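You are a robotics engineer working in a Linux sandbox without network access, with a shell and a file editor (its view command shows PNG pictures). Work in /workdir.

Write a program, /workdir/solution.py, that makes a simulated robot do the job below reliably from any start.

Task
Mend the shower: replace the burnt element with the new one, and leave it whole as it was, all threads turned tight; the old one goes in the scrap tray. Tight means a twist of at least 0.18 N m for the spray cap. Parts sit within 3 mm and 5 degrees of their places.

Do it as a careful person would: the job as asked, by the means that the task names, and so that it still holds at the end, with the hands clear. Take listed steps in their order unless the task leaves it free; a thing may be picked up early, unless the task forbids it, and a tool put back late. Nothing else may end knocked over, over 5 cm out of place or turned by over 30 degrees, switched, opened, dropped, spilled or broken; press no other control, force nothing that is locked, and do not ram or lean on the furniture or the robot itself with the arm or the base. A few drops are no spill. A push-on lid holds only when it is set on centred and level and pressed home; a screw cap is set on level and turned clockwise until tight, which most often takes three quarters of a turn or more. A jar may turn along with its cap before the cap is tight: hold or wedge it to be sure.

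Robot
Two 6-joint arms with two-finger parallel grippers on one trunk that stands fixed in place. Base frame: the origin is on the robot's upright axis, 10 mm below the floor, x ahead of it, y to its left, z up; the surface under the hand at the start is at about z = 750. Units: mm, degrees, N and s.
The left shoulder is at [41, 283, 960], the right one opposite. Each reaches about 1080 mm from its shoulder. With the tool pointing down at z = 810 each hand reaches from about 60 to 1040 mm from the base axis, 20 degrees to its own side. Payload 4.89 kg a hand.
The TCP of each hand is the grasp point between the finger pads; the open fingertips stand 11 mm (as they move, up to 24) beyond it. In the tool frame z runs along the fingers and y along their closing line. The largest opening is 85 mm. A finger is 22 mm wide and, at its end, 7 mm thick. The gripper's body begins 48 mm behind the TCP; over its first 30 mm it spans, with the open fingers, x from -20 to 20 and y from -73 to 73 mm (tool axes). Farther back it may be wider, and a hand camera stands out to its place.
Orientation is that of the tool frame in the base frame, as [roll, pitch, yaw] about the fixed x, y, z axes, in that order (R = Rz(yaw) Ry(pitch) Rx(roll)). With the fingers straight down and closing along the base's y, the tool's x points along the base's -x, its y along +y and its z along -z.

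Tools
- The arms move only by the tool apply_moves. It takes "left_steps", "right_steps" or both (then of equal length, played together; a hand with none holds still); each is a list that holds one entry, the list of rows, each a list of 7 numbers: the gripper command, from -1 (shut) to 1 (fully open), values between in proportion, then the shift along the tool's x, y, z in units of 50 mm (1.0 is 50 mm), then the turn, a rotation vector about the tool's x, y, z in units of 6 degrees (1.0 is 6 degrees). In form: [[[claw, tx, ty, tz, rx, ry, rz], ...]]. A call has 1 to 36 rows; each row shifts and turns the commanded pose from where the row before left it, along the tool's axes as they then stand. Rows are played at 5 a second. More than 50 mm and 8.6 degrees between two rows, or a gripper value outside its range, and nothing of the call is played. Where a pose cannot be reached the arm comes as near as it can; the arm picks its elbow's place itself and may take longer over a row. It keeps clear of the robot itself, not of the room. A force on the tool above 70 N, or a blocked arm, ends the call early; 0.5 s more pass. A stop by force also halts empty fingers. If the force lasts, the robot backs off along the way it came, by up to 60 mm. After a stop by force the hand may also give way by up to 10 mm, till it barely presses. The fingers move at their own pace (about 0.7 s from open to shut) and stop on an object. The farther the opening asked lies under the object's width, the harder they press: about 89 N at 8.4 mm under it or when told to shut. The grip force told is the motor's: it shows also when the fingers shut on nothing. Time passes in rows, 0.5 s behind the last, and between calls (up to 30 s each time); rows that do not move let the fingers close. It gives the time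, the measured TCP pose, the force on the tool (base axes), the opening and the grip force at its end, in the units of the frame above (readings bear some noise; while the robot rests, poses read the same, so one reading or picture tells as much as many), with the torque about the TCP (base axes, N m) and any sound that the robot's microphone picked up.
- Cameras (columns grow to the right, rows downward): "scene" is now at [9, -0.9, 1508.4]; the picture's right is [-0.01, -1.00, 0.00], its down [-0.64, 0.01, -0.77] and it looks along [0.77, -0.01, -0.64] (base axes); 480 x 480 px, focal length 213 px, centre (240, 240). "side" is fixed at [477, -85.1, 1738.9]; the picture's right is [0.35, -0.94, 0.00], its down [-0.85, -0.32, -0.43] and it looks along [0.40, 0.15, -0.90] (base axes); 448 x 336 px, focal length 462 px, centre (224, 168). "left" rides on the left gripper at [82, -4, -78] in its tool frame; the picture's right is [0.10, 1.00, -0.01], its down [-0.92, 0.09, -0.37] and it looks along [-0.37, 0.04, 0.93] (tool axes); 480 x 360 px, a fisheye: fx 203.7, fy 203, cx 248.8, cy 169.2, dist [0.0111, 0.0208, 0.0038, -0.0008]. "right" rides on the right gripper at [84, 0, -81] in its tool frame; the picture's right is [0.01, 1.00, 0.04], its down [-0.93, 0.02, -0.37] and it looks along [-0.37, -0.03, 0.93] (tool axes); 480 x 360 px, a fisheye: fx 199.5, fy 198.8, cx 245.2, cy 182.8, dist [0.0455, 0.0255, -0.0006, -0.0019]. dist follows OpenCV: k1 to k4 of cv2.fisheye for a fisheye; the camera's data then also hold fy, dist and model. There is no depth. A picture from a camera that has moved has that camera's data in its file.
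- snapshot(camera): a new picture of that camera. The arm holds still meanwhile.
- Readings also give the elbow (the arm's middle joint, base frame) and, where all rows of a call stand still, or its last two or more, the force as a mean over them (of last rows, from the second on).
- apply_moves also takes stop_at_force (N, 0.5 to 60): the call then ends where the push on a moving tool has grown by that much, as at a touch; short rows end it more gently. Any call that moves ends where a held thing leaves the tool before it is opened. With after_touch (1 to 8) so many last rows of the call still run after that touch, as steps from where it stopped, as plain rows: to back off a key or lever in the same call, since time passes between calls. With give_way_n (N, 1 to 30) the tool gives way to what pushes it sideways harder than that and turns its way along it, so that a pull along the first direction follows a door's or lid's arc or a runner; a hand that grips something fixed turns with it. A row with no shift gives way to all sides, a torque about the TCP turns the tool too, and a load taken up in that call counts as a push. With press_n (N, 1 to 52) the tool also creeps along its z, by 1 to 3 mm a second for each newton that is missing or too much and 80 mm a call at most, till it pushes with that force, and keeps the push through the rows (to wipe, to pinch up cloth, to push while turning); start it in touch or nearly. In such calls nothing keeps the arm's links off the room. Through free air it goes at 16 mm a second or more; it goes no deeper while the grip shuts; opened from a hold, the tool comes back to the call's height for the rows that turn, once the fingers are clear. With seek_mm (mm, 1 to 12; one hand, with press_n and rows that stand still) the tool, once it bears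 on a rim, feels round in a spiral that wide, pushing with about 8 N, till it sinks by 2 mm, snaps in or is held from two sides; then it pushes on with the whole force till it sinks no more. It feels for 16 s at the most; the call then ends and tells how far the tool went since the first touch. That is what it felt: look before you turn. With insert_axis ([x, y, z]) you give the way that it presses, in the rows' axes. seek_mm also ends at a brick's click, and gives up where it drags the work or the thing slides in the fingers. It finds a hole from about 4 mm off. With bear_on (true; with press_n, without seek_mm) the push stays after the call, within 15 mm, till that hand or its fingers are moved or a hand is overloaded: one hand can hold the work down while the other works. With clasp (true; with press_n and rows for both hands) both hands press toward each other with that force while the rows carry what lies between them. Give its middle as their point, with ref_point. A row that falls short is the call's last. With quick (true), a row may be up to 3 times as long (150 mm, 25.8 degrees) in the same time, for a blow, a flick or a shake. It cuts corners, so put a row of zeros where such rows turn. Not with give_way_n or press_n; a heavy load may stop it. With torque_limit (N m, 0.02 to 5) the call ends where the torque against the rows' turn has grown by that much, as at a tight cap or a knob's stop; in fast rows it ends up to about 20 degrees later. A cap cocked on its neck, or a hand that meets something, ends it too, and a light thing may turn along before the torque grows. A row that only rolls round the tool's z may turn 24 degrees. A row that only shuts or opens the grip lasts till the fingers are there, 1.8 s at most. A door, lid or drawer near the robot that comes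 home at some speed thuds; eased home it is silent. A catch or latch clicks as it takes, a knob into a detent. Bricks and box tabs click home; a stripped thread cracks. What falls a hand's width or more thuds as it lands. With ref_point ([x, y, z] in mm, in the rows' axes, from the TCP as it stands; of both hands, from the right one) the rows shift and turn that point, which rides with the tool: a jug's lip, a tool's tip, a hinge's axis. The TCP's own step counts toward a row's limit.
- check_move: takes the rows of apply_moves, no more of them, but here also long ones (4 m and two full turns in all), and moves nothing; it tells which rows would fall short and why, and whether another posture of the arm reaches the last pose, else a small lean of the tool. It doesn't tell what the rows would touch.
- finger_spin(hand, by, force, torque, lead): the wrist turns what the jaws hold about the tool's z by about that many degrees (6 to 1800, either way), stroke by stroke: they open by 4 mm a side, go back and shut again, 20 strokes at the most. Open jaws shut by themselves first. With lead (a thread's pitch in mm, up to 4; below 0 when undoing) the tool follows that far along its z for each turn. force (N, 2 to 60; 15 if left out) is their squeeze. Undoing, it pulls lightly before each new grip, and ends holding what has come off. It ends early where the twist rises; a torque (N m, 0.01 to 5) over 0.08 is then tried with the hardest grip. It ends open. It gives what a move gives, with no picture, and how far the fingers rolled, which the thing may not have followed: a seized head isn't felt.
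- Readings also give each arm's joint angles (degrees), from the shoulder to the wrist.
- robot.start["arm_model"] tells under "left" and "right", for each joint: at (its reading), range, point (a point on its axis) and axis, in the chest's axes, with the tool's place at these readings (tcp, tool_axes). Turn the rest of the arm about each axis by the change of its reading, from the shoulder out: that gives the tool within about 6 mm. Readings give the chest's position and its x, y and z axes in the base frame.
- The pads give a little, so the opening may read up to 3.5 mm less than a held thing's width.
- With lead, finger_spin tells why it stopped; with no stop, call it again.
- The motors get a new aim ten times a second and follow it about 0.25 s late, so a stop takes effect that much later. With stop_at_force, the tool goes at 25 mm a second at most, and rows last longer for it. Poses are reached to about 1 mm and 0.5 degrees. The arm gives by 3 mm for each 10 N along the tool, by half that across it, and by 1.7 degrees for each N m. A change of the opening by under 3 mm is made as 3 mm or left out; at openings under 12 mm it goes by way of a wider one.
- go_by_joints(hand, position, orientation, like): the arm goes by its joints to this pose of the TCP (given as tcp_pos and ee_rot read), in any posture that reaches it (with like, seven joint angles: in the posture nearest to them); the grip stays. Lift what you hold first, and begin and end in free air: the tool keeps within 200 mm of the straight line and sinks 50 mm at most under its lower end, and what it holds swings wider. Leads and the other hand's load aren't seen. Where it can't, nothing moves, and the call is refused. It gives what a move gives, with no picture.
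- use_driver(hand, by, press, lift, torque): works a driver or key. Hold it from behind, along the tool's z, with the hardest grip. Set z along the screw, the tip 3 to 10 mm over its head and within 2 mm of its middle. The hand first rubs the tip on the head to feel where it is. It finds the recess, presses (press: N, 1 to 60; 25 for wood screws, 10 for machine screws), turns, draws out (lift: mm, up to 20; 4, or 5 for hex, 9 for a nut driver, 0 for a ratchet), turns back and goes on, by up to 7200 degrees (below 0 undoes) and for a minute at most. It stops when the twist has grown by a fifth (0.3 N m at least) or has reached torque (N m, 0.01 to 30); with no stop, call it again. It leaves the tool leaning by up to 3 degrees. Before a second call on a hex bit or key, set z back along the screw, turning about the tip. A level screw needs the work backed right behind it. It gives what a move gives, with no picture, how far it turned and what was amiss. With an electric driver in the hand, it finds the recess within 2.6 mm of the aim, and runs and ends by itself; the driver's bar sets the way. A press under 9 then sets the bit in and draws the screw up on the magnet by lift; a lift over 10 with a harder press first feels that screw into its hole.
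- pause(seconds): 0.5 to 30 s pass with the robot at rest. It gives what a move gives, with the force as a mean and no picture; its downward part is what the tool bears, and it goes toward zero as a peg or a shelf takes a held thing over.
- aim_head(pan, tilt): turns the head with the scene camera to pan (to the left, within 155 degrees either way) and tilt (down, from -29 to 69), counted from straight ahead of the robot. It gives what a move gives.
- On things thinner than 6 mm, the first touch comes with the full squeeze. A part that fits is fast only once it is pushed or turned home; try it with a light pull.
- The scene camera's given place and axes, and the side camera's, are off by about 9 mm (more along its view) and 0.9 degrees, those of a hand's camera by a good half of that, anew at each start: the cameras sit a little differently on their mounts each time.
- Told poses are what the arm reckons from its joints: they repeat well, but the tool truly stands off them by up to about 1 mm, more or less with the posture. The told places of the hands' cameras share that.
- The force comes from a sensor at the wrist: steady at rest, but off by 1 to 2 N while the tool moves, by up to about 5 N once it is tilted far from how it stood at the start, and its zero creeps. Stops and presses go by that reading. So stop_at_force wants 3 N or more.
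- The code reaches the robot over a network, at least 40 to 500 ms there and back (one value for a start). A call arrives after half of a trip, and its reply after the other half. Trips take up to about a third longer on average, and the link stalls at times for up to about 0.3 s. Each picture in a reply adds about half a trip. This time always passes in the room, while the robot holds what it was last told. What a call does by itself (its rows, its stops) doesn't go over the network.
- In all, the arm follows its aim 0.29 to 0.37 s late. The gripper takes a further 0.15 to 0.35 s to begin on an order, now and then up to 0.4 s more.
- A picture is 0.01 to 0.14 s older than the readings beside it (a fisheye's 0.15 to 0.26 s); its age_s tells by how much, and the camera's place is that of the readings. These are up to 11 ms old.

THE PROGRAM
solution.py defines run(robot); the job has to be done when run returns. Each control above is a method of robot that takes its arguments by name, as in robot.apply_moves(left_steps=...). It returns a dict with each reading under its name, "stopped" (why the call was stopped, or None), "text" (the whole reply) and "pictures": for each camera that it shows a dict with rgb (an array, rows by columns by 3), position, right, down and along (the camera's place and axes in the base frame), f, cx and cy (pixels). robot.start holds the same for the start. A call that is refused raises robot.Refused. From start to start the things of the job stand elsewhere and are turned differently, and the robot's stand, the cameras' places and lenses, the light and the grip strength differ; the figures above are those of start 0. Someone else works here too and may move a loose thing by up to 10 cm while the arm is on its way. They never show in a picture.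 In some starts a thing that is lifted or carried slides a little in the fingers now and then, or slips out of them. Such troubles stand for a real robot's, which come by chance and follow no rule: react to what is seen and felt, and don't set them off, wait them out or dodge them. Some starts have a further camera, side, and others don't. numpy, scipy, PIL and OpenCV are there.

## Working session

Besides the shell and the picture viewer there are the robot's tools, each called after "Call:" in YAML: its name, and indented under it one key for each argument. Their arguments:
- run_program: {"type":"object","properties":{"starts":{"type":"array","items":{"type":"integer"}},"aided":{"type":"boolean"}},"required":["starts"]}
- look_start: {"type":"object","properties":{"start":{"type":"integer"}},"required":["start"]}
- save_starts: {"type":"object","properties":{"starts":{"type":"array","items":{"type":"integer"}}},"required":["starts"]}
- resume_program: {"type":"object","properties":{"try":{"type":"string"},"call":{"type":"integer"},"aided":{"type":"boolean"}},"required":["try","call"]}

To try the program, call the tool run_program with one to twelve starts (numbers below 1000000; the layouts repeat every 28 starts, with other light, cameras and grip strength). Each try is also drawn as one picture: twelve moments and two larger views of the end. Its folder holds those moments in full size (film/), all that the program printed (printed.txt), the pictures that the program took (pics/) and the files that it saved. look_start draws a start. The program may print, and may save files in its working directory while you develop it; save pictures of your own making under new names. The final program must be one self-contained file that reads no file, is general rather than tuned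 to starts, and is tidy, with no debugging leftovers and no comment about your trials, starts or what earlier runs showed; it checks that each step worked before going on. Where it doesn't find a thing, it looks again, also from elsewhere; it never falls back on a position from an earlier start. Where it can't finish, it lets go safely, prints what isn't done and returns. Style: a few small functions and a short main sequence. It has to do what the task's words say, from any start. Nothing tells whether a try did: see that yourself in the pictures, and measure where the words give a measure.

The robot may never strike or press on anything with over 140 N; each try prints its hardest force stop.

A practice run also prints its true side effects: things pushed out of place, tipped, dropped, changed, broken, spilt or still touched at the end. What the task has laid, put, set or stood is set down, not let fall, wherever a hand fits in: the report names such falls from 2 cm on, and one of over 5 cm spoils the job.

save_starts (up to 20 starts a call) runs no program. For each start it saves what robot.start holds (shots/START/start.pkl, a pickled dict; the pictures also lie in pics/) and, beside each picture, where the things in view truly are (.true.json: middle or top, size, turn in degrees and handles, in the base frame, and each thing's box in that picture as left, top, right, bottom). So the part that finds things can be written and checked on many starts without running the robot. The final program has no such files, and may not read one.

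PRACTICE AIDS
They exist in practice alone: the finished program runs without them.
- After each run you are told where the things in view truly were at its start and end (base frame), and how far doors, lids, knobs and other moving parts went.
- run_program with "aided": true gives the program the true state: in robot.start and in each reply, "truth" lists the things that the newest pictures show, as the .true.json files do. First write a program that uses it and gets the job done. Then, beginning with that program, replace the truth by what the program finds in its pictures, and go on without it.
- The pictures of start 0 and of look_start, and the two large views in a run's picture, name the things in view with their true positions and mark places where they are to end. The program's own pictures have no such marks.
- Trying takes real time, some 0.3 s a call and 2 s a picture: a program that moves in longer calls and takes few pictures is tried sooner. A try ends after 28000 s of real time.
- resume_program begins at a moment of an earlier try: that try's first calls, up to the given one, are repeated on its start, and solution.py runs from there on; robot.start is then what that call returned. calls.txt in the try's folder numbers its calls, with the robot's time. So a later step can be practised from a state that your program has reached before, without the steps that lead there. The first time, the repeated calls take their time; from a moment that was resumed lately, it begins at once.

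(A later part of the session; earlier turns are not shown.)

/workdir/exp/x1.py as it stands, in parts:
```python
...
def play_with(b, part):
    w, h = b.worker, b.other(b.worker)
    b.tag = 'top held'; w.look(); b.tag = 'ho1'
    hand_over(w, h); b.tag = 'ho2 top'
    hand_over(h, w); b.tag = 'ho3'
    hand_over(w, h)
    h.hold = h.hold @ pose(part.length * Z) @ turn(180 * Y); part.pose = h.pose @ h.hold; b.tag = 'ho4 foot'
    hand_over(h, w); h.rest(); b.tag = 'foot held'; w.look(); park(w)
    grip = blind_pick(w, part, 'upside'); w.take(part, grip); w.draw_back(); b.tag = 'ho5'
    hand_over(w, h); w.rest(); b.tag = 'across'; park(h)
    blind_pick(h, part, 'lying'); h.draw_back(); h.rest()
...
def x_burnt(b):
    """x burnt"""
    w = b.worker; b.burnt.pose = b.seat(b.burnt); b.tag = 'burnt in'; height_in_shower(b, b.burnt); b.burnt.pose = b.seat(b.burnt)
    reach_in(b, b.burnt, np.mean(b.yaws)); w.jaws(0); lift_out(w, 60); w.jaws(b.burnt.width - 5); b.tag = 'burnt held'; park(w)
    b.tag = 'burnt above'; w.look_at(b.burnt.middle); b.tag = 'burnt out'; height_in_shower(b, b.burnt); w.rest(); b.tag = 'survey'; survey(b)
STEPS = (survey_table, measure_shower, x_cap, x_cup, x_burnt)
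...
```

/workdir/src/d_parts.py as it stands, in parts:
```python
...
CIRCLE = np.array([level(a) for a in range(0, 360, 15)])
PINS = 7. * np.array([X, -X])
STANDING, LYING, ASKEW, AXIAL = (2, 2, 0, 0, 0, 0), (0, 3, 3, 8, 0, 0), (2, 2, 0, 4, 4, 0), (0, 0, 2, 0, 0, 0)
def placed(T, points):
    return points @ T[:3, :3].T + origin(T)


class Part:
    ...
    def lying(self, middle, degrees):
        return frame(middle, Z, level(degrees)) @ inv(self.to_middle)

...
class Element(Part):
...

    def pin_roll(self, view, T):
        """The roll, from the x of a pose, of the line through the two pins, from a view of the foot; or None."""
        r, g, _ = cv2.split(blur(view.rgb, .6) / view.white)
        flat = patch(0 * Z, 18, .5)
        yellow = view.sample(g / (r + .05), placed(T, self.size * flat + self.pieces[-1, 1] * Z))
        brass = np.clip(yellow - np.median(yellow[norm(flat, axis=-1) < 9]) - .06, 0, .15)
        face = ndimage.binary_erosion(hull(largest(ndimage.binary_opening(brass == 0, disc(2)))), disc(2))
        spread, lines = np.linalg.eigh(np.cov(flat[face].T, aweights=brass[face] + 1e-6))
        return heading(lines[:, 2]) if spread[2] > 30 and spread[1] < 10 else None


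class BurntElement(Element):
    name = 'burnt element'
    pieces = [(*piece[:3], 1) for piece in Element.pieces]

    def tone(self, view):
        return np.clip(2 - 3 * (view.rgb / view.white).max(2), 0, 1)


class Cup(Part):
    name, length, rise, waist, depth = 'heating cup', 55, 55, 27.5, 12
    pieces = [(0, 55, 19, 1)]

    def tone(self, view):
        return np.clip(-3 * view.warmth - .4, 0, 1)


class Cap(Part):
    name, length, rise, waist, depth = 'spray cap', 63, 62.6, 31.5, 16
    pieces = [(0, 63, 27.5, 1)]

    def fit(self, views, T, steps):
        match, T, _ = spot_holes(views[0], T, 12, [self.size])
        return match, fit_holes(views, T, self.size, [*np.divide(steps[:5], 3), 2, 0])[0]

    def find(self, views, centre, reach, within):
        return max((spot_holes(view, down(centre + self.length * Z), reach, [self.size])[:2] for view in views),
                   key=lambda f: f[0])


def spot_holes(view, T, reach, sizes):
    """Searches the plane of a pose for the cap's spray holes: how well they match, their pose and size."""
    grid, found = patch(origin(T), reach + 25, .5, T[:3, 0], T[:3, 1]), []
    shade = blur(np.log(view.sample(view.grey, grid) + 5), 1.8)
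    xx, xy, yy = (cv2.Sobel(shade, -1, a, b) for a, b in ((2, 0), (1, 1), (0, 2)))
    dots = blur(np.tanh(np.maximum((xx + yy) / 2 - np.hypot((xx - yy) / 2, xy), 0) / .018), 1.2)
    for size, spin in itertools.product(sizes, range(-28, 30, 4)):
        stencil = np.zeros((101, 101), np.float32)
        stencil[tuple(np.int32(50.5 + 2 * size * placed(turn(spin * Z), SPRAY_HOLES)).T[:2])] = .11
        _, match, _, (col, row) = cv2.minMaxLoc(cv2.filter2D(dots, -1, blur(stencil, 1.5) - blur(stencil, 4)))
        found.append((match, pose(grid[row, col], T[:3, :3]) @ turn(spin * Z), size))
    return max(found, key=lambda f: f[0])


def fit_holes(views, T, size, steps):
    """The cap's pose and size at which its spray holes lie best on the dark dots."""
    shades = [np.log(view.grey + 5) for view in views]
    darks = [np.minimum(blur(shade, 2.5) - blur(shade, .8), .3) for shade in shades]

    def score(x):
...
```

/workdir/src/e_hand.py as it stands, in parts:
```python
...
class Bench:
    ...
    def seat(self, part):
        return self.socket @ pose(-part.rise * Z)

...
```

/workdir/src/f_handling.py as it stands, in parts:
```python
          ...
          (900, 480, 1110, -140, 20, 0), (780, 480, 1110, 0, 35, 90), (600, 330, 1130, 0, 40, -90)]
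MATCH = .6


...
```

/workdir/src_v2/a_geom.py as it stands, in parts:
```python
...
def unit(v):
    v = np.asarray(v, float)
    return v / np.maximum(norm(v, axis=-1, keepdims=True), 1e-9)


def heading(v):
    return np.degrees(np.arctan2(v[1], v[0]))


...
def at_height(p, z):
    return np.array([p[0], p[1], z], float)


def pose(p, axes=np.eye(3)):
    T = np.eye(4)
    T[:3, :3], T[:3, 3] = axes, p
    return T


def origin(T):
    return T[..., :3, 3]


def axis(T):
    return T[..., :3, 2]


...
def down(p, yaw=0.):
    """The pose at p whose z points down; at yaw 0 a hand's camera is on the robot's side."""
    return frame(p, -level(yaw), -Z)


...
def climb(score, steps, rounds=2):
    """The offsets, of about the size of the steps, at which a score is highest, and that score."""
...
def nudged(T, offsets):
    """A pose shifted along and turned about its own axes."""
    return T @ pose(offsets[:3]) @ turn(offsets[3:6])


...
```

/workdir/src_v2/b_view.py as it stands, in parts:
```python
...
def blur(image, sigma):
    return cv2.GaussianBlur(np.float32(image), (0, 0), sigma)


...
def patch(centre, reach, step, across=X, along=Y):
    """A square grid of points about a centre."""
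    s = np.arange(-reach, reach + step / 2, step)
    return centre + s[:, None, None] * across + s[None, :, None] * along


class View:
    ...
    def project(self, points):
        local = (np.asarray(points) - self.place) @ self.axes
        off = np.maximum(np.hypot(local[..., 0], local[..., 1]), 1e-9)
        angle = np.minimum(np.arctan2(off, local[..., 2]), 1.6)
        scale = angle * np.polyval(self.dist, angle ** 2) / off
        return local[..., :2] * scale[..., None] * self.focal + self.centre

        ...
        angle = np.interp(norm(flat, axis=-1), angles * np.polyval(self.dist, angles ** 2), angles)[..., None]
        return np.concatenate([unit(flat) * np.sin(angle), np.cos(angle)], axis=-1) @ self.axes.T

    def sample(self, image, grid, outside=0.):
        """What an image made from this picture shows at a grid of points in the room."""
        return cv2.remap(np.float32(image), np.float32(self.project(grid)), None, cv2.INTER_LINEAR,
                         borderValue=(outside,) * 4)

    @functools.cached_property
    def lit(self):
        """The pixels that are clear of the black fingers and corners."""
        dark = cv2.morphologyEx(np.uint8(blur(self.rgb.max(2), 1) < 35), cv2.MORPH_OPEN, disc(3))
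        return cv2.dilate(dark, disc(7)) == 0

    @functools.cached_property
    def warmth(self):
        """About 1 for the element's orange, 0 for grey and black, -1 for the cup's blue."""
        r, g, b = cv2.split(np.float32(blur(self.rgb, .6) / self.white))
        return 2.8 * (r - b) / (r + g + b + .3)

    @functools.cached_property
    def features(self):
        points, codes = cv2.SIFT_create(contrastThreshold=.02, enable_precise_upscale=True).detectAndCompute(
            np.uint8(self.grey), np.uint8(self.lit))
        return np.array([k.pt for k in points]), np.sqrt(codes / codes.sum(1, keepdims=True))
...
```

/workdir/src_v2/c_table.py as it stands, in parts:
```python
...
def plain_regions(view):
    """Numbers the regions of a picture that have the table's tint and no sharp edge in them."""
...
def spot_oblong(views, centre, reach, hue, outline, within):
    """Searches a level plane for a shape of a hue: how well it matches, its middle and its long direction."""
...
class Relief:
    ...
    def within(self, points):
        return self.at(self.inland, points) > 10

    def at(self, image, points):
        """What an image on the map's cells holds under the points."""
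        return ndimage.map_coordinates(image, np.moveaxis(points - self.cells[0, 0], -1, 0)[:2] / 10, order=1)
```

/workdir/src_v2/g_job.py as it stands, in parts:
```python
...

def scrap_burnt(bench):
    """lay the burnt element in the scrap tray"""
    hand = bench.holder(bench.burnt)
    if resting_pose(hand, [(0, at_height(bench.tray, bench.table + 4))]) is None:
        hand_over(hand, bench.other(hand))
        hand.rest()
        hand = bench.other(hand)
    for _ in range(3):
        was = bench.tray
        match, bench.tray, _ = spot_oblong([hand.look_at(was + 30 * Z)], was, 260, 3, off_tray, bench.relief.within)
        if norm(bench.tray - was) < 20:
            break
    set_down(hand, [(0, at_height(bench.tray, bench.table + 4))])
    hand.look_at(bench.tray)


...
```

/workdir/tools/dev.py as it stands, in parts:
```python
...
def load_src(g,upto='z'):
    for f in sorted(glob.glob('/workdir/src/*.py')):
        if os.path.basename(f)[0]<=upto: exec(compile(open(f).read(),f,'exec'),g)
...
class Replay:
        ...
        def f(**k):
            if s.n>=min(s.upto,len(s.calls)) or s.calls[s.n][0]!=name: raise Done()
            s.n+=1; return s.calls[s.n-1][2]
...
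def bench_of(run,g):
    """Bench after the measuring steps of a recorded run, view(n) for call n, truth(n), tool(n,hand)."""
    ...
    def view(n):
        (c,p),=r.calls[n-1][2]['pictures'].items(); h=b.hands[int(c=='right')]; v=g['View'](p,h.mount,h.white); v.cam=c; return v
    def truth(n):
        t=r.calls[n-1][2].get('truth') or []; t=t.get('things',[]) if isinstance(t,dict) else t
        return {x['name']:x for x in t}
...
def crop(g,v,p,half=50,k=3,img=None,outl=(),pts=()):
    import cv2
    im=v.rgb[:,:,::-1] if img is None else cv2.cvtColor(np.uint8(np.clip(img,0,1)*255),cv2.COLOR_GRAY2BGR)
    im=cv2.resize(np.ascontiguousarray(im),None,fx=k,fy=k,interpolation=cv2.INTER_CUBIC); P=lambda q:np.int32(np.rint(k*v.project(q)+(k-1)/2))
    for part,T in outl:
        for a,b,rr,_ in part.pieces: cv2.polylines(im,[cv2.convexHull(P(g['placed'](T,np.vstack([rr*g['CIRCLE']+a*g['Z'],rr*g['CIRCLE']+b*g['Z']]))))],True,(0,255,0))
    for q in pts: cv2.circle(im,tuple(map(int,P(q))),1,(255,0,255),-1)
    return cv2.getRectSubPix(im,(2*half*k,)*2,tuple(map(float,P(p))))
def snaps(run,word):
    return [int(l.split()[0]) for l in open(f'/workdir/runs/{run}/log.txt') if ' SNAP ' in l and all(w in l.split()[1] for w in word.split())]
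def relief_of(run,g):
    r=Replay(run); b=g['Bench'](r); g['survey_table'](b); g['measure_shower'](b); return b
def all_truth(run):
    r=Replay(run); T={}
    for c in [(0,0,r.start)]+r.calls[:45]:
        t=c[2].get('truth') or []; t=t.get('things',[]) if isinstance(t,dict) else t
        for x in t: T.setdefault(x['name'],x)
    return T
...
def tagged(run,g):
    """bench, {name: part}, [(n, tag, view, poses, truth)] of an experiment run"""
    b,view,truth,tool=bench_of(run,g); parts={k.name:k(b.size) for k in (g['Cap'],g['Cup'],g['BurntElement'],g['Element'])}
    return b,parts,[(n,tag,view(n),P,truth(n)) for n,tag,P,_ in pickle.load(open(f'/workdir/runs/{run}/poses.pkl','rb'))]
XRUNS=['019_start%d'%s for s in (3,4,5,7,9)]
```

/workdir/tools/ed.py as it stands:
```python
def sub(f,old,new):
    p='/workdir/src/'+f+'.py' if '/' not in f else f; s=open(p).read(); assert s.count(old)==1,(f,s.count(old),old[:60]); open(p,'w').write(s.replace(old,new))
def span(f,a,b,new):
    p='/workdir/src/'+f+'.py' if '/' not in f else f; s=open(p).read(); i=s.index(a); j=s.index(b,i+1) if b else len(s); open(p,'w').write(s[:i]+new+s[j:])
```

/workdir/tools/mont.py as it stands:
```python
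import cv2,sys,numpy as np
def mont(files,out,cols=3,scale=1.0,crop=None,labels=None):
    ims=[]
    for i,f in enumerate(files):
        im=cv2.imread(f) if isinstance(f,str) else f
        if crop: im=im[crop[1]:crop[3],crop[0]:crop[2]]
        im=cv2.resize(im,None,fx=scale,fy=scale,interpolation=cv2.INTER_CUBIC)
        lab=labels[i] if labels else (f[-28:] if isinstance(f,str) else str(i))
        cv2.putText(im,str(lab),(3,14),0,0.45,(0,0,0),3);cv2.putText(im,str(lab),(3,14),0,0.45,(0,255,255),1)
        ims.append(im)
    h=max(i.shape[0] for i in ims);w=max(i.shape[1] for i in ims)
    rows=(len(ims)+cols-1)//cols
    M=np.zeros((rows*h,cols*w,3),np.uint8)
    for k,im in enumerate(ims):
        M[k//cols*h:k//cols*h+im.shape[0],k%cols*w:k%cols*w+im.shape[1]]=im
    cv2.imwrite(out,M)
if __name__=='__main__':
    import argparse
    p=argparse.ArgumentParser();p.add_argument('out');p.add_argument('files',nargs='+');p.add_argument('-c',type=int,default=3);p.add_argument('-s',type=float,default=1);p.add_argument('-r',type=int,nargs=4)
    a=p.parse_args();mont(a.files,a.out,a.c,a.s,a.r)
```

View /workdir/v/a.png

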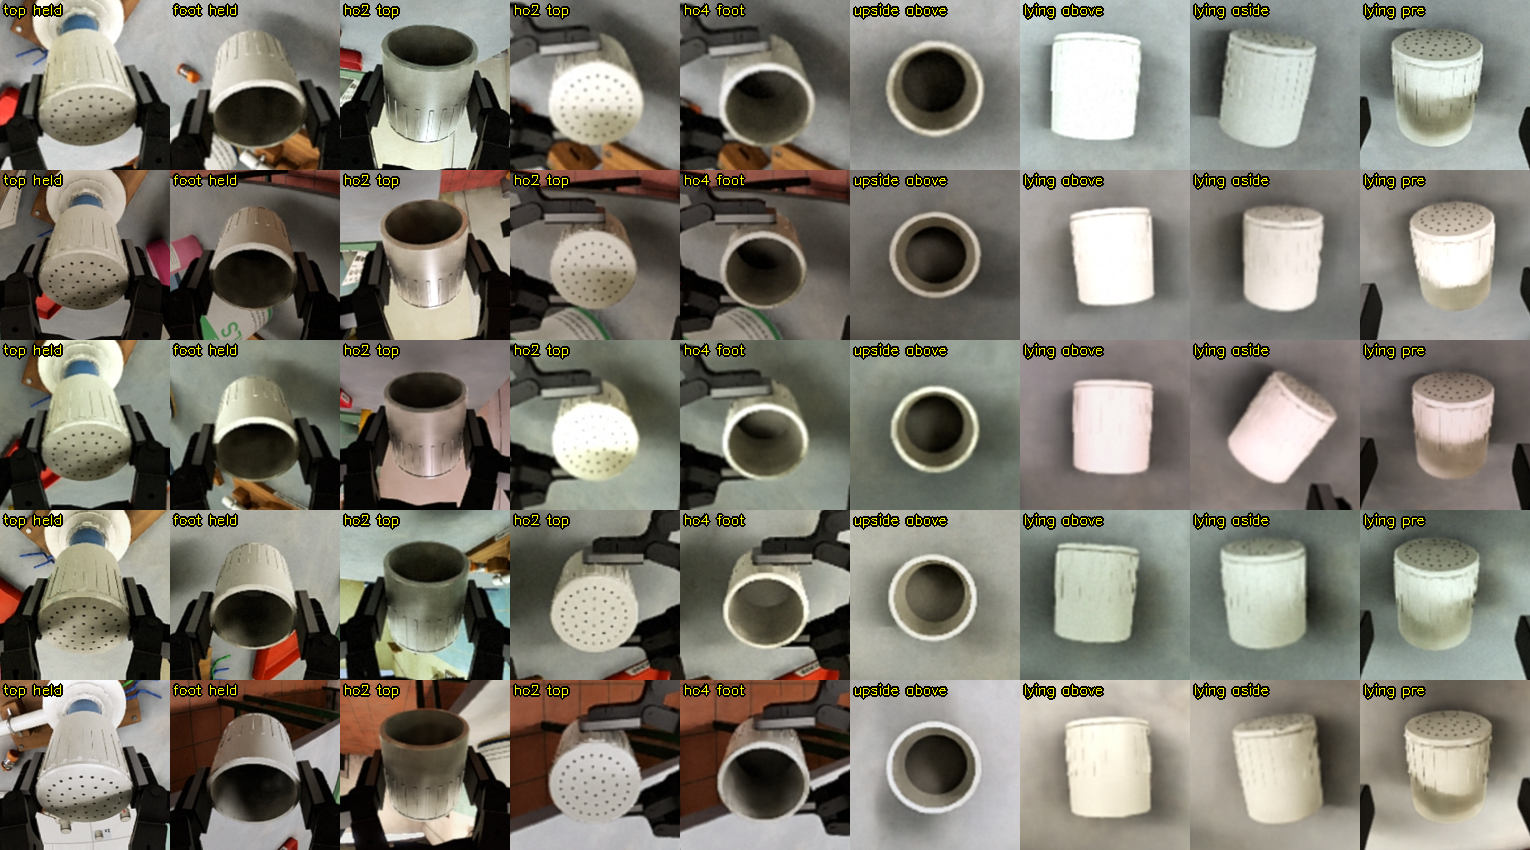

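View /workdir/v/b.png

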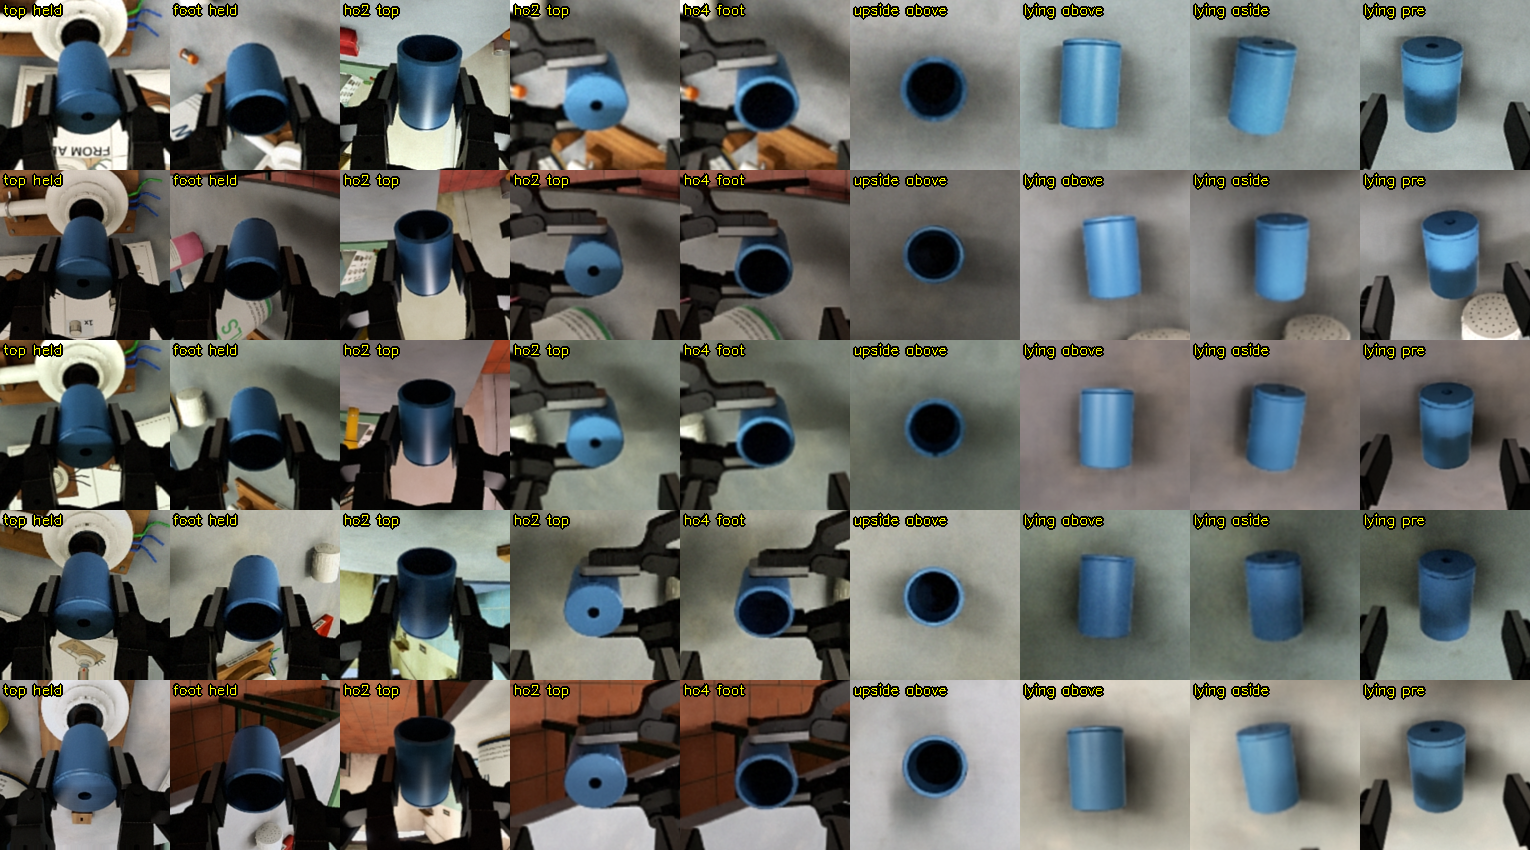

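```bash
cd /workdir
cat > /tmp/a.py <<'EOF'
import sys; sys.path.insert(0,'/workdir/tools')
from dev import *
g={}; load_src(g); globals().update(g)
def tone(view):
    r=plain_regions(view); return np.float32((r==0)|(np.bincount(r.ravel())[r]<9000))
ims=[]
for run in XRUNS:
    b,parts,S=tagged(run,g); name='spray cap'; part=parts[name]
    for tag,k in (('upside above',0),('upside aside',0),('upside pre',1),('lying above',0),('lying aside',0),('lying pre',0),('lying pre',1),('survey',0),('survey',1)):
        n,_,v,P,T=[s for s in S if s[1]==tag][k]; m=origin(P[name]@part.to_middle); half=int(v.focal[0]*90/norm(m-v.place))
        ims.append(cv2.resize(crop(g,v,m,half,2,tone(v)*.5+v.grey/512),(170,170)))
mont(ims,f'v/a.png',9,1)
EOF
python3 /tmp/a.py
```

```text
(no output)
```

View /workdir/v/a.png

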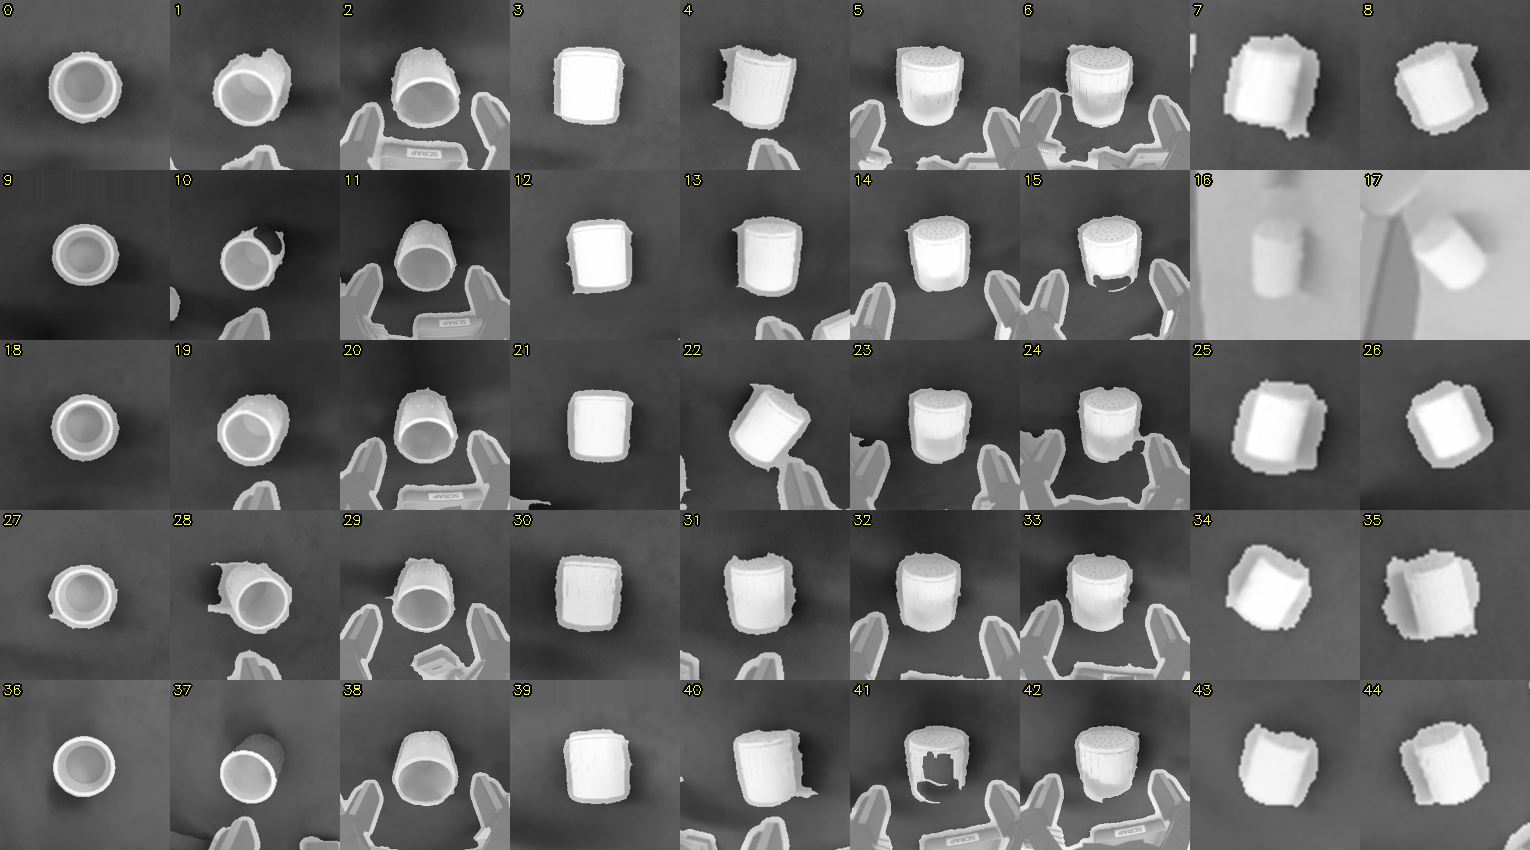

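```bash
cd /workdir && cat > /tmp/e1.py <<'EOF'
import sys; sys.path.insert(0,'/workdir/tools')
from ed import *
sub('b_view','''    @functools.cached_property
    def features(self):''','''    @functools.cached_property
    def slopes(self):
        """How steeply the brightness rises along the rows and down the columns, soft shadows left out."""
        shade = np.log(self.grey + 20)
        fine = blur(shade, 1.2) - blur(shade, 5)
        return np.dstack([cv2.Sobel(fine, -1, 1, 0), cv2.Sobel(fine, -1, 0, 1)]) / 8

    @functools.cached_property
    def features(self):''')
span('d_parts','class Cup(Part)','def spot_holes','''class Cup(Part):
    name, length, rise, waist, depth = 'heating cup', 55, 55, 27.5, 12
    pieces = [(0, 55, 19, 1)]

    def tone(self, view):
        blue = np.clip(-3 * view.warmth - .4, 0, 1)
        return np.maximum(blue, ndimage.binary_fill_holes(blue > .1) & (view.grey < 40))

    def shows_top(self, view):
        """Whether the end that is taken for the top is closed: no darker than its rim."""
        face, rim = view.sample(view.grey, placed(self.pose, self.size * np.array([11 * CIRCLE, 17 * CIRCLE])))
        return np.median(face) > .6 * np.median(rim)


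class Cap(Part):
    """Its top is known by the spray holes; where they do not show, it is known by its outline."""

    name, length, rise, waist, depth = 'spray cap', 63, 62.6, 31.5, 16
    pieces = [(0, 63, 27.5, 1)]

    def shows_top(self, view):
        return spot_holes(view, self.pose, 12, [self.size])[0] > MATCH

    def on_edges(self, view, middles, along):
        """For some middles and one axis: how well the rims and flanks in sight lie on edges (up to 1)."""
        sight = view.place - middles
        side = unit(np.cross(along, sight))
        axes = np.stack([side, np.cross(side, along), np.copysign(1, sight @ along)[:, None] * along], axis=1)
        arc, end = self.radius * CIRCLE[1:12:2], self.length / 2 * Z
        flank = self.radius * X + np.linspace(-.8 * end, .8 * end, len(arc))
        curves = np.array([arc + end, arc - end, flank, -flank, end - arc])
        pixels = view.project(middles[:, None, None] + curves @ axes[:, None])
        slope = cv2.remap(view.slopes, np.float32(pixels.reshape(len(middles), -1, 2)), None, cv2.INTER_LINEAR)
        slope, run = slope.reshape(pixels.shape), unit(np.gradient(pixels, axis=2))
        strength = norm(slope, axis=-1)
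        match = np.mean((strength - 2 * abs(np.sum(slope * run, -1))) / (strength + .004), axis=2)
        return np.where(abs(sight @ along) > self.length, match.mean(1), match[:, :4].mean(1))

    def fit(self, views, T, steps):
        match, top, _ = spot_holes(views[0], T, 12, [self.size])
        if axis(T)[2] < -.5 and (match > MATCH or steps == AXIAL):
            return match, fit_holes(views, top, self.size, [*np.divide(steps[:5], 3), 2, 0])[0]

        def score(x):
            middle = nudged(T @ self.to_middle, x)
            return np.mean([self.on_edges(view, origin(middle)[None], axis(middle)) for view in views])

        x, match = climb(score, steps)
        return match, nudged(T @ self.to_middle, x) @ inv(self.to_middle)

    def find(self, views, centre, reach, within):
        match, top, _ = spot_holes(views[0], down(centre + self.length * Z), reach, [self.size])
        if match > MATCH:
            return match, top
        places, found = patch(centre, reach, 4).reshape(-1, 3), []
        guesses = [(self.lying(self.radius * Z, degrees), LYING) for degrees in range(0, 180, 12)]
        for T, steps in guesses + [(down(self.length * Z), STANDING)]:
            best = np.argmax(within(places) * self.on_edges(views[0], places + origin(T @ self.to_middle), axis(T)))
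            found.append(self.fit(views, pose(places[best]) @ T, steps))
        return max(found, key=lambda f: f[0])


''')
sub('d_parts','PINS = 7.','MATCH = .6\nPINS = 7.')
sub('f_handling','MATCH = .6\n','')
sub('d_parts','''    def pin_roll(self''','''    def shows_top(self, view):
        return True

    def pin_roll(self''')
EOF
python3 /tmp/e1.py; cat > exp/t_find.py <<'EOF'
import sys; sys.path.insert(0,'/workdir/tools')
from dev import *
g={}; load_src(g); globals().update(g)
name={'cap':'spray cap','cup':'heating cup'}[sys.argv[1]]; ev=lambda p:np.ones(p.shape[:-1],bool)
for run in XRUNS:
    b,parts,S=tagged(run,g); part=parts[name]; out=[]; t0=time.time()
    idx=[i for i,s in enumerate(S) if s[1]=='top held']; S=S[idx[0]:idx[1]] if name=='spray cap' else S[idx[1]:]
    for tag,k in (('upside above',0),('upside aside',0),('upside pre',0),('upside pre',1),('lying above',0),('lying aside',0),('lying pre',0),('lying pre',1)):
        n,_,v,P,T=[s for s in S if s[1]==tag][k]; m=np.array(T[name]['centre']); P0=P[name]
        if 'pre' in tag:
            G=down(at_height(m+[3,2,0],b.table+part.length)) if 'ups' in tag else part.lying(at_height(m+[3,2,0],b.table+part.radius),heading(axis(P0))+4)
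            s,F=part.fit([v],G,STANDING if 'ups' in tag else LYING)
        else: s,F=part.find([v],at_height(m+[11,13,0],b.table),150,ev)
        out.append('%.2f %4.1f %2d'%(s,norm((origin(F@part.to_middle)-m)[:2]),np.degrees(np.arccos(min(1,abs(axis(F)@axis(P0)))))))
    tops=[]
    for tag,k in (('top held',0),('foot held',0),('ho2 top',1),('ho4 foot',1)):
        n,_,v,P,T=[s for s in S if s[1]==tag][k]; part.pose=P[name]; tops.append(int(part.shows_top(v)))
    print(run[-1],' | '.join(out),tops,'%.0fs'%(time.time()-t0))
EOF
python3 exp/t_find.py cap & python3 exp/t_find.py cup > /tmp/o; wait; cat /tmp/o
```

```text
3 0.37  5.7 89 | 0.52  4.7  0 | 0.54  3.4  0 | 0.46  2.9  0 | 0.73  0.5  3 | 0.47  2.6  5 | 0.56  2.1  0 | 0.58  1.3  2 [1, 0, 1, 0] 5s
4 0.38  8.3 89 | 0.61  4.9  0 | 0.61  0.6  0 | 0.48  2.3  0 | 0.72  4.1  3 | 0.60  0.8  1 | 0.61  0.8  2 | 0.50  3.2  3 [1, 0, 1, 0] 5s
5 0.44 10.7 89 | 0.65  5.8  0 | 0.62  1.8  0 | 0.65  2.8  0 | 0.71  3.5  1 | 0.62  2.5  0 | 0.60  1.6  0 | 0.49  2.0  0 [1, 0, 1, 0] 5s
3 0.94  0.6  0 | 0.92  0.5  0 | 0.88  1.3  0 | 0.86  1.6  0 | 0.89  1.2  0 | 0.91  0.7  0 | 0.91  0.9  0 | 0.90  0.9  0 [1, 0, 1, 0] 1s
4 0.94  0.6  0 | 0.93  0.5  0 | 0.91  0.5  0 | 0.88  0.5  0 | 0.92  0.8  0 | 0.93  1.0  0 | 0.90  0.4  0 | 0.88  0.2  0 [1, 0, 1, 0] 1s
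5 0.90  0.8  0 | 0.93  1.1  0 | 0.92  1.2  0 | 0.91  0.5  0 | 0.93  1.0  0 | 0.90  0.5  0 | 0.89  0.8  0 | 0.87  1.2  0 [0, 0, 1, 0] 1sTraceback (most recent call last):
  File "/workdir/exp/t_find.py", line 9, in <module>
    n,_,v,P,T=[s for s in S if s[1]==tag][k]; m=np.array(T[name]['centre']); P0=P[name]
                                                         ~^^^^^^
KeyError: 'heating cup'
Traceback (most recent call last):
  File "/workdir/exp/t_find.py", line 9, in <module>
    n,_,v,P,T=[s for s in S if s[1]==tag][k]; m=np.array(T[name]['centre']); P0=P[name]
                                                         ~^^^^^^
KeyError: 'spray cap'
```

```bash
cd /workdir && cat > /tmp/e1.py <<'EOF'
import sys; sys.path.insert(0,'/workdir/tools')
from ed import *
span('b_view','    def slopes(self)','    @functools.cached_property\n    def features','''    def slopes(self):
        """How steeply the brightness rises along the rows and down the columns."""
        shade = blur(np.log(self.grey + 20), 1.2)
        return np.dstack([cv2.Sobel(shade, -1, 1, 0), cv2.Sobel(shade, -1, 0, 1)]) / 8

''')
span('d_parts','        match = np.mean((strength','    def fit(self, views, T, steps):\n        match, top','''        match = np.mean((strength - 1.5 * abs(np.sum(slope * run, -1))) / (strength + .008), axis=2)
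        _, mantle, face = np.clip((np.sum(axes * sight[:, None], -1) - [0, self.radius, end[2]]) / 50, 0, 1).T
        return np.average(match.T, axis=0, weights=[mantle * 0 + 1, mantle, mantle, mantle, face])

''')
sub('/workdir/exp/t_find.py',"m=np.array(T[name]['centre']);","m=np.array(T[name]['centre']) if name in T else origin(P[name]@part.to_middle);")
sub('/workdir/exp/t_find.py',"tops.append(int(part.shows_top(v)))","tops.append('%.2f'%(spot_holes(v,part.pose,12,[part.size])[0] if 'cap' in name else np.divide(*np.median(v.sample(v.grey, placed(part.pose, part.size * np.array([11 * CIRCLE, 17 * CIRCLE]))),1))))")
sub('/workdir/exp/t_find.py',"' | '.join(out),tops,","'|'.join(out),*tops,")
EOF
python3 /tmp/e1.py; python3 exp/t_find.py cap & python3 exp/t_find.py cup > /tmp/o; wait; cat /tmp/o
```

```text
3 0.78  1.2  0|0.71  1.0  0|0.54  2.2  0|0.48  2.9  0|0.75  0.6  1|0.68  0.7  1|0.65  1.1  0|0.50  1.4  0 1.43 0.48 1.28 0.30 5s
4 0.82  0.9  0|0.68  4.7  0|0.62  1.6  0|0.59  1.9  0|0.77  0.8  0|0.73  0.8  1|0.69  0.5  0|0.59  0.4  0 1.22 0.27 1.31 0.29 5s
5 0.77  1.2  0|0.74  0.2  0|0.66  0.5  0|0.64  2.4  0|0.77  1.3  0|0.72  2.9  1|0.70  1.8  0|0.60  2.0  0 1.30 0.34 0.88 0.30 5s
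7 0.77  0.5  0|0.70  0.8  0|0.64  1.1  0|0.66  1.3  0|0.70  1.2  2|0.70  1.3  0|0.66  0.5  0|0.57  0.2  1 1.28 0.32 1.30 0.26 6s
9 0.78  0.5  0|0.69  2.0  0|0.63  3.4  0|0.63  3.8  0|0.69  1.0  3|0.57  1.3  0|0.57  0.7  0|0.50  0.6  0 1.32 0.32 1.29 0.38 6s
3 0.94  0.6  0|0.92  0.5  0|0.88  1.3  0|0.86  1.6  0|0.89  1.2  0|0.91  0.7  0|0.91  0.9  0|0.90  0.9  0 0.82 0.13 1.00 0.05 1s
4 0.94  0.6  0|0.93  0.5  0|0.91  0.5  0|0.88  0.5  0|0.92  0.8  0|0.93  1.0  0|0.90  0.4  0|0.88  0.2  0 0.64 0.14 0.98 0.03 1s
5 0.90  0.8  0|0.93  1.1  0|0.92  1.2  0|0.91  0.5  0|0.93  1.0  0|0.90  0.5  0|0.89  0.8  0|0.87  1.2  0 0.53 0.27 0.96 0.05 1s
7 0.94  0.4  0|0.91  0.8  0|0.88  0.7  0|0.87  0.9  0|0.92  0.6  0|0.89  0.3  1|0.88  0.6  0|0.87  0.5  0 0.31 0.05 1.02 0.10 1s
9 0.94  0.7  0|0.92  0.6  0|0.91  0.6  0|0.91  0.7  0|0.90  0.3  0|0.90  0.3  0|0.87  0.4  0|0.86  0.6  0 1.15 0.11 0.96 0.04 1s
```

```bash
cd /workdir && cat > exp/t_fp.py <<'EOF'
import sys; sys.path.insert(0,'/workdir/tools')
from dev import *
g={}; load_src(g); globals().update(g)
from multiprocessing import Pool
def job(run):
    b=relief_of(run,g); _,view,truth,tool=bench_of(run,g); out=[]; T={}; A=all_truth(run); r=b.relief
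    low=lambda p:r.within(p)&(r.at(ndimage.grey_erosion(r.height,3),p)<75)
    for n in snaps(run,'look_at'):
        for m in range(n-60,n+1):
            if m>0: T.update(truth(m))
        v=view(n); c=at_height(v.place,b.table)
        for part in b.parts:
            t=np.array(T[part.name]['centre']) if part.name in T else origin(b.socket)
            away=lambda p:low(p)&((norm((p-t)[...,:2],axis=-1)>60)|(norm((t-origin(b.socket))[:2])<10))
            s,F=part.find([v],c,150,away); m=origin(F@part.to_middle); A.update(T)
            near=min((x for x in A.values() if 'centre' in x),key=lambda x:norm((m-x['centre'])[:2]))
            out.append((part.name,round(s,2),run,n,near['name'],int(norm((m-near['centre'])[:2])),int(axis(F)[2]<-.9),crop(g,v,m,50,2,None,[(part,F)])))
    return out
with Pool(2) as p: R=sum(p.map(job,['018_start%d'%s for s in (13,15,16,19,22,23,6,10,27,25)],1),[])
ims=[];lab=[]
for name in sorted({r[0] for r in R}):
    for r in sorted([r for r in R if r[0]==name],key=lambda r:-r[1])[:7]: ims.append(r[-1]); lab.append('%s %.2f'%r[:2])
mont(ims,'v/a.png',7,1,None,lab)
EOF
time python3 exp/t_fp.py
```

```text
real	4m14.493s
user	8m12.994s
sys	0m7.159s
```

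View /workdir/v/a.png

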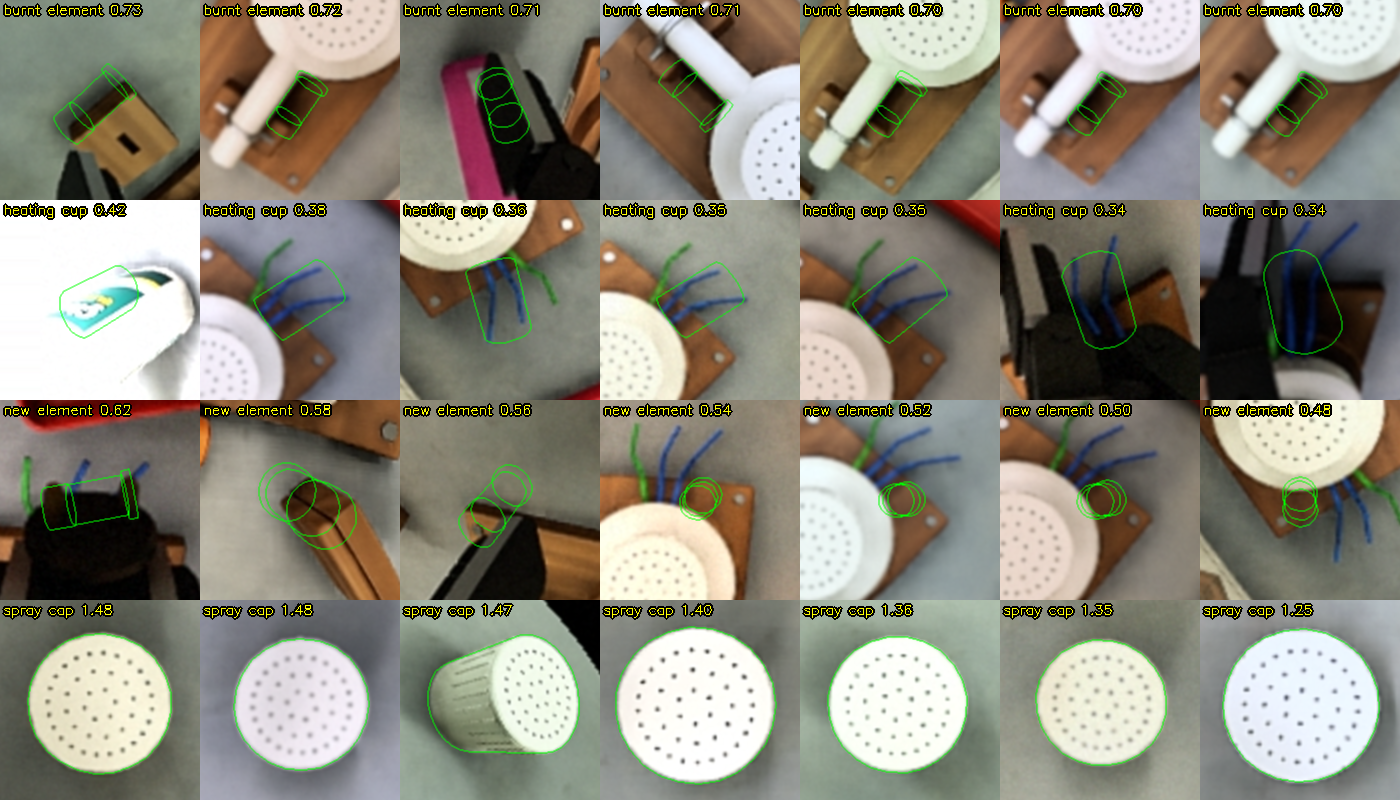

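```bash
cd /workdir && grep -h "> find new element" runs/01[78]*/log.txt | awk '{print $5}' | sort | tr '\n' ' '; echo; cat > /tmp/a.py <<'EOF'
import sys; sys.path.insert(0,'/workdir/tools')
from dev import *
g={}; load_src(g); globals().update(g); ev=lambda p:np.ones(p.shape[:-1],bool)
for run in ['018_start%d'%s for s in (13,14,15,16,19,21,22,23,25,6,10,27)]:
    b,view,truth,tool=bench_of(run,g); p=BurntElement(b.size); n=snaps(run,'scrap_burnt')[-1]; v=view(n); m=np.array(truth(n)[p.name]['centre'])
    s,F=p.find([v],at_height(m+[5,5,0],b.table),150,ev); tr=spot_oblong([v],at_height(m,b.table+25),260,3,off_tray,ev)
    print(run[4:],'%.2f %.1f tray %.2f'%(s,norm((origin(F@p.to_middle)-m)[:2]),tr[0]),end=' | ')
print()
for run in XRUNS:
    b,parts,S=tagged(run,g); p=parts['burnt element']; n,_,v,P,T=[s for s in S if s[1]=='burnt above'][0]; m=np.array(T[p.name]['centre'])
    s,F=p.find([v],at_height(m+[5,5,0],b.table),150,ev)
    n,_,v,P,T=[s for s in S if s[1]=='burnt held'][0]
    print(run[4:],'%.2f %.1f'%(s,norm((origin(F@p.to_middle)-m)[:2])),'in/out',*['%.2f'%p.fit([s[2] for s in S if s[1]==t],b.seat(p),AXIAL)[0] for t in ('burnt in','burnt out')],'held %.2f'%p.fit([v],P[p.name],ASKEW)[0])
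EOF
python3 /tmp/a.py; sed -e 's/for part in b.parts:/for part in b.parts[:1]:/' -e "s/^    low=/    sh=g['spot_holes']; g['spot_holes']=lambda *a:(0,0,0)\n    low=/" -e "s/^    return out/    g['spot_holes']=sh; return out/" -e 's/\[:7\]/[:14]/' exp/t_fp.py > /tmp/b.py; python3 /tmp/b.py
```

```text
0.34 0.38 0.38 0.45 0.45 0.46 0.46 0.46 0.50 0.52 0.64 0.69 0.70 0.74 0.74 0.75 0.75 0.75 0.75 0.75 0.76 0.76 0.76 0.76 0.76 0.76 0.76 0.76 0.76 0.76 0.76 0.76 0.77 0.77 0.77 0.77 0.77 0.77 0.77 0.77 0.77 0.77 0.77 0.78 0.78 0.78 0.78 0.78 0.78 0.78 0.79 0.79 0.79 0.79 0.79 
start13 0.88 0.7 tray 0.88 | start14 0.76 0.6 tray 0.79 | start15 0.86 2.6 tray 0.91 | start16 0.77 1.3 tray 0.85 | start19 0.89 0.7 tray 0.93 | start21 0.83 0.7 tray 0.86 | start22 0.84 1.1 tray 0.88 | start23 0.85 3.2 tray 0.88 | start25 0.73 2.9 tray 0.80 | start6 0.88 1.7 tray 0.88 | start10 0.58 6.2 tray 0.91 | start27 0.78 0.5 tray 0.67 | 
start3 0.88 0.4 in/out 0.64 0.25 held 0.73
start4 0.85 1.2 in/out 0.61 0.19 held 0.70
start5 0.88 1.8 in/out 0.67 0.16 held 0.73
start7 0.83 1.1 in/out 0.67 0.18 held 0.76
start9 0.86 0.9 in/out 0.63 0.24 held 0.78
```

View /workdir/v/a.png

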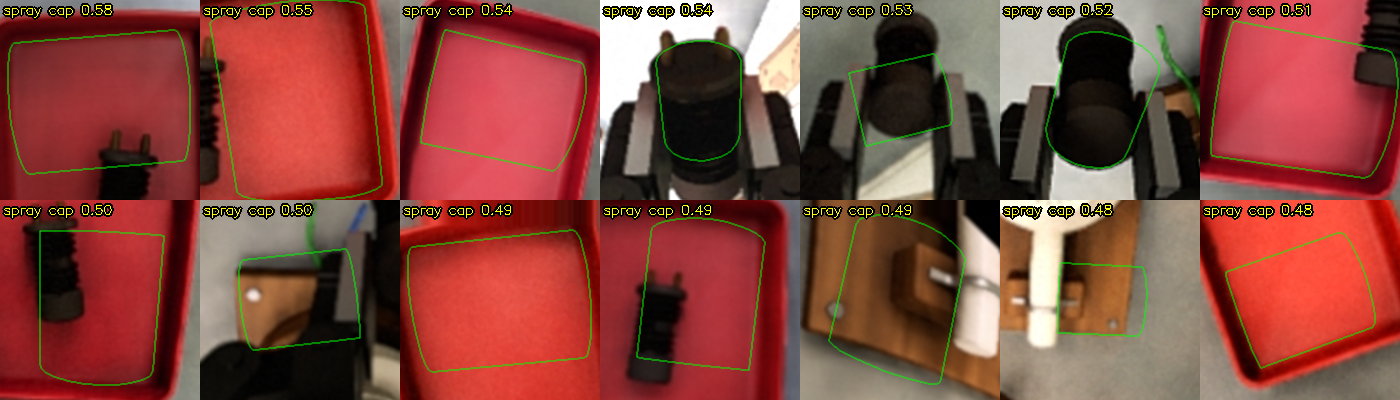

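```bash
cd /workdir
cat > /tmp/a.py <<'EOF'
import sys; sys.path.insert(0,'/workdir/tools')
from dev import *
g={}; load_src(g); globals().update(g)
from multiprocessing import Pool
mx=lambda v:(v.rgb/v.white).max(2)
tones=dict(A=lambda s,v:np.clip(2-3*mx(v),0,1),B=lambda s,v:np.clip(2-4*mx(v),0,1),C=lambda s,v:np.clip(2-3*mx(v)-abs(v.warmth),0,1),D=lambda s,v:np.clip(2-3*mx(v)-2*abs(v.warmth),0,1),E=lambda s,v:np.clip(2.4-4*mx(v)-1.5*abs(v.warmth),0,1))
def job(run):
    b=relief_of(run,g); _,view,truth,tool=bench_of(run,g); out=[]; r=b.relief; part=b.burnt
    low=lambda p:r.within(p)&(r.at(ndimage.grey_erosion(r.height,3),p)<60)
    for n in snaps(run,'look_at'):
        v=view(n); c=at_height(v.place,b.table); T=truth(n)
        t=np.array(T[part.name]['centre']) if part.name in T else None
        if t is not None and t[2]>b.table+40 and norm((t-origin(b.socket))[:2])>10: continue
        for k,f in tones.items():
            BurntElement.tone=f
            s,F=part.find([v],c,150,low); ok=t is not None and norm(origin(F@part.to_middle)-t)<20
            if norm((origin(F@part.to_middle)-c)[:2])<100: out.append((k,bool(ok),round(float(s),2)))
    return out
with Pool(2) as p: R=sum(p.map(job,['018_start%d'%s for s in (13,14,15,16,19,22,23,6,10,25)]+XRUNS[:3],1),[])
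for k in tones: print(k,'true',sorted(r[2] for r in R if r[:2]==(k,True)),'false',sorted(r[2] for r in R if r[:2]==(k,False))[-6:])
EOF
time python3 /tmp/a.py
```

```text
A true [0.58, 0.73, 0.76, 0.77, 0.84, 0.85, 0.85, 0.86, 0.88, 0.88, 0.88, 0.88, 0.89] false [0.7, 0.7, 0.71, 0.72, 0.73, 0.74]
B true [0.64, 0.73, 0.76, 0.76, 0.79, 0.79, 0.8, 0.84, 0.84, 0.84, 0.87, 0.87, 0.88] false [0.59, 0.59, 0.6, 0.62, 0.65, 0.7]
C true [0.67, 0.69, 0.7, 0.73, 0.78, 0.79, 0.79, 0.8, 0.8, 0.83, 0.84, 0.87, 0.88] false [0.57, 0.62, 0.62, 0.62, 0.71, 0.72]
D true [0.57, 0.57, 0.63, 0.64, 0.66, 0.66, 0.68, 0.69, 0.7, 0.71, 0.79, 0.79] false [0.59, 0.61, 0.62, 0.73, 0.84, 0.91]
E true [0.6, 0.65, 0.67, 0.72, 0.75, 0.75, 0.76, 0.77, 0.77, 0.77, 0.81, 0.86, 0.86] false [0.57, 0.57, 0.58, 0.68, 0.74, 0.77]
real	2m59.590s
user	5m29.528s
sys	0m5.331s
```

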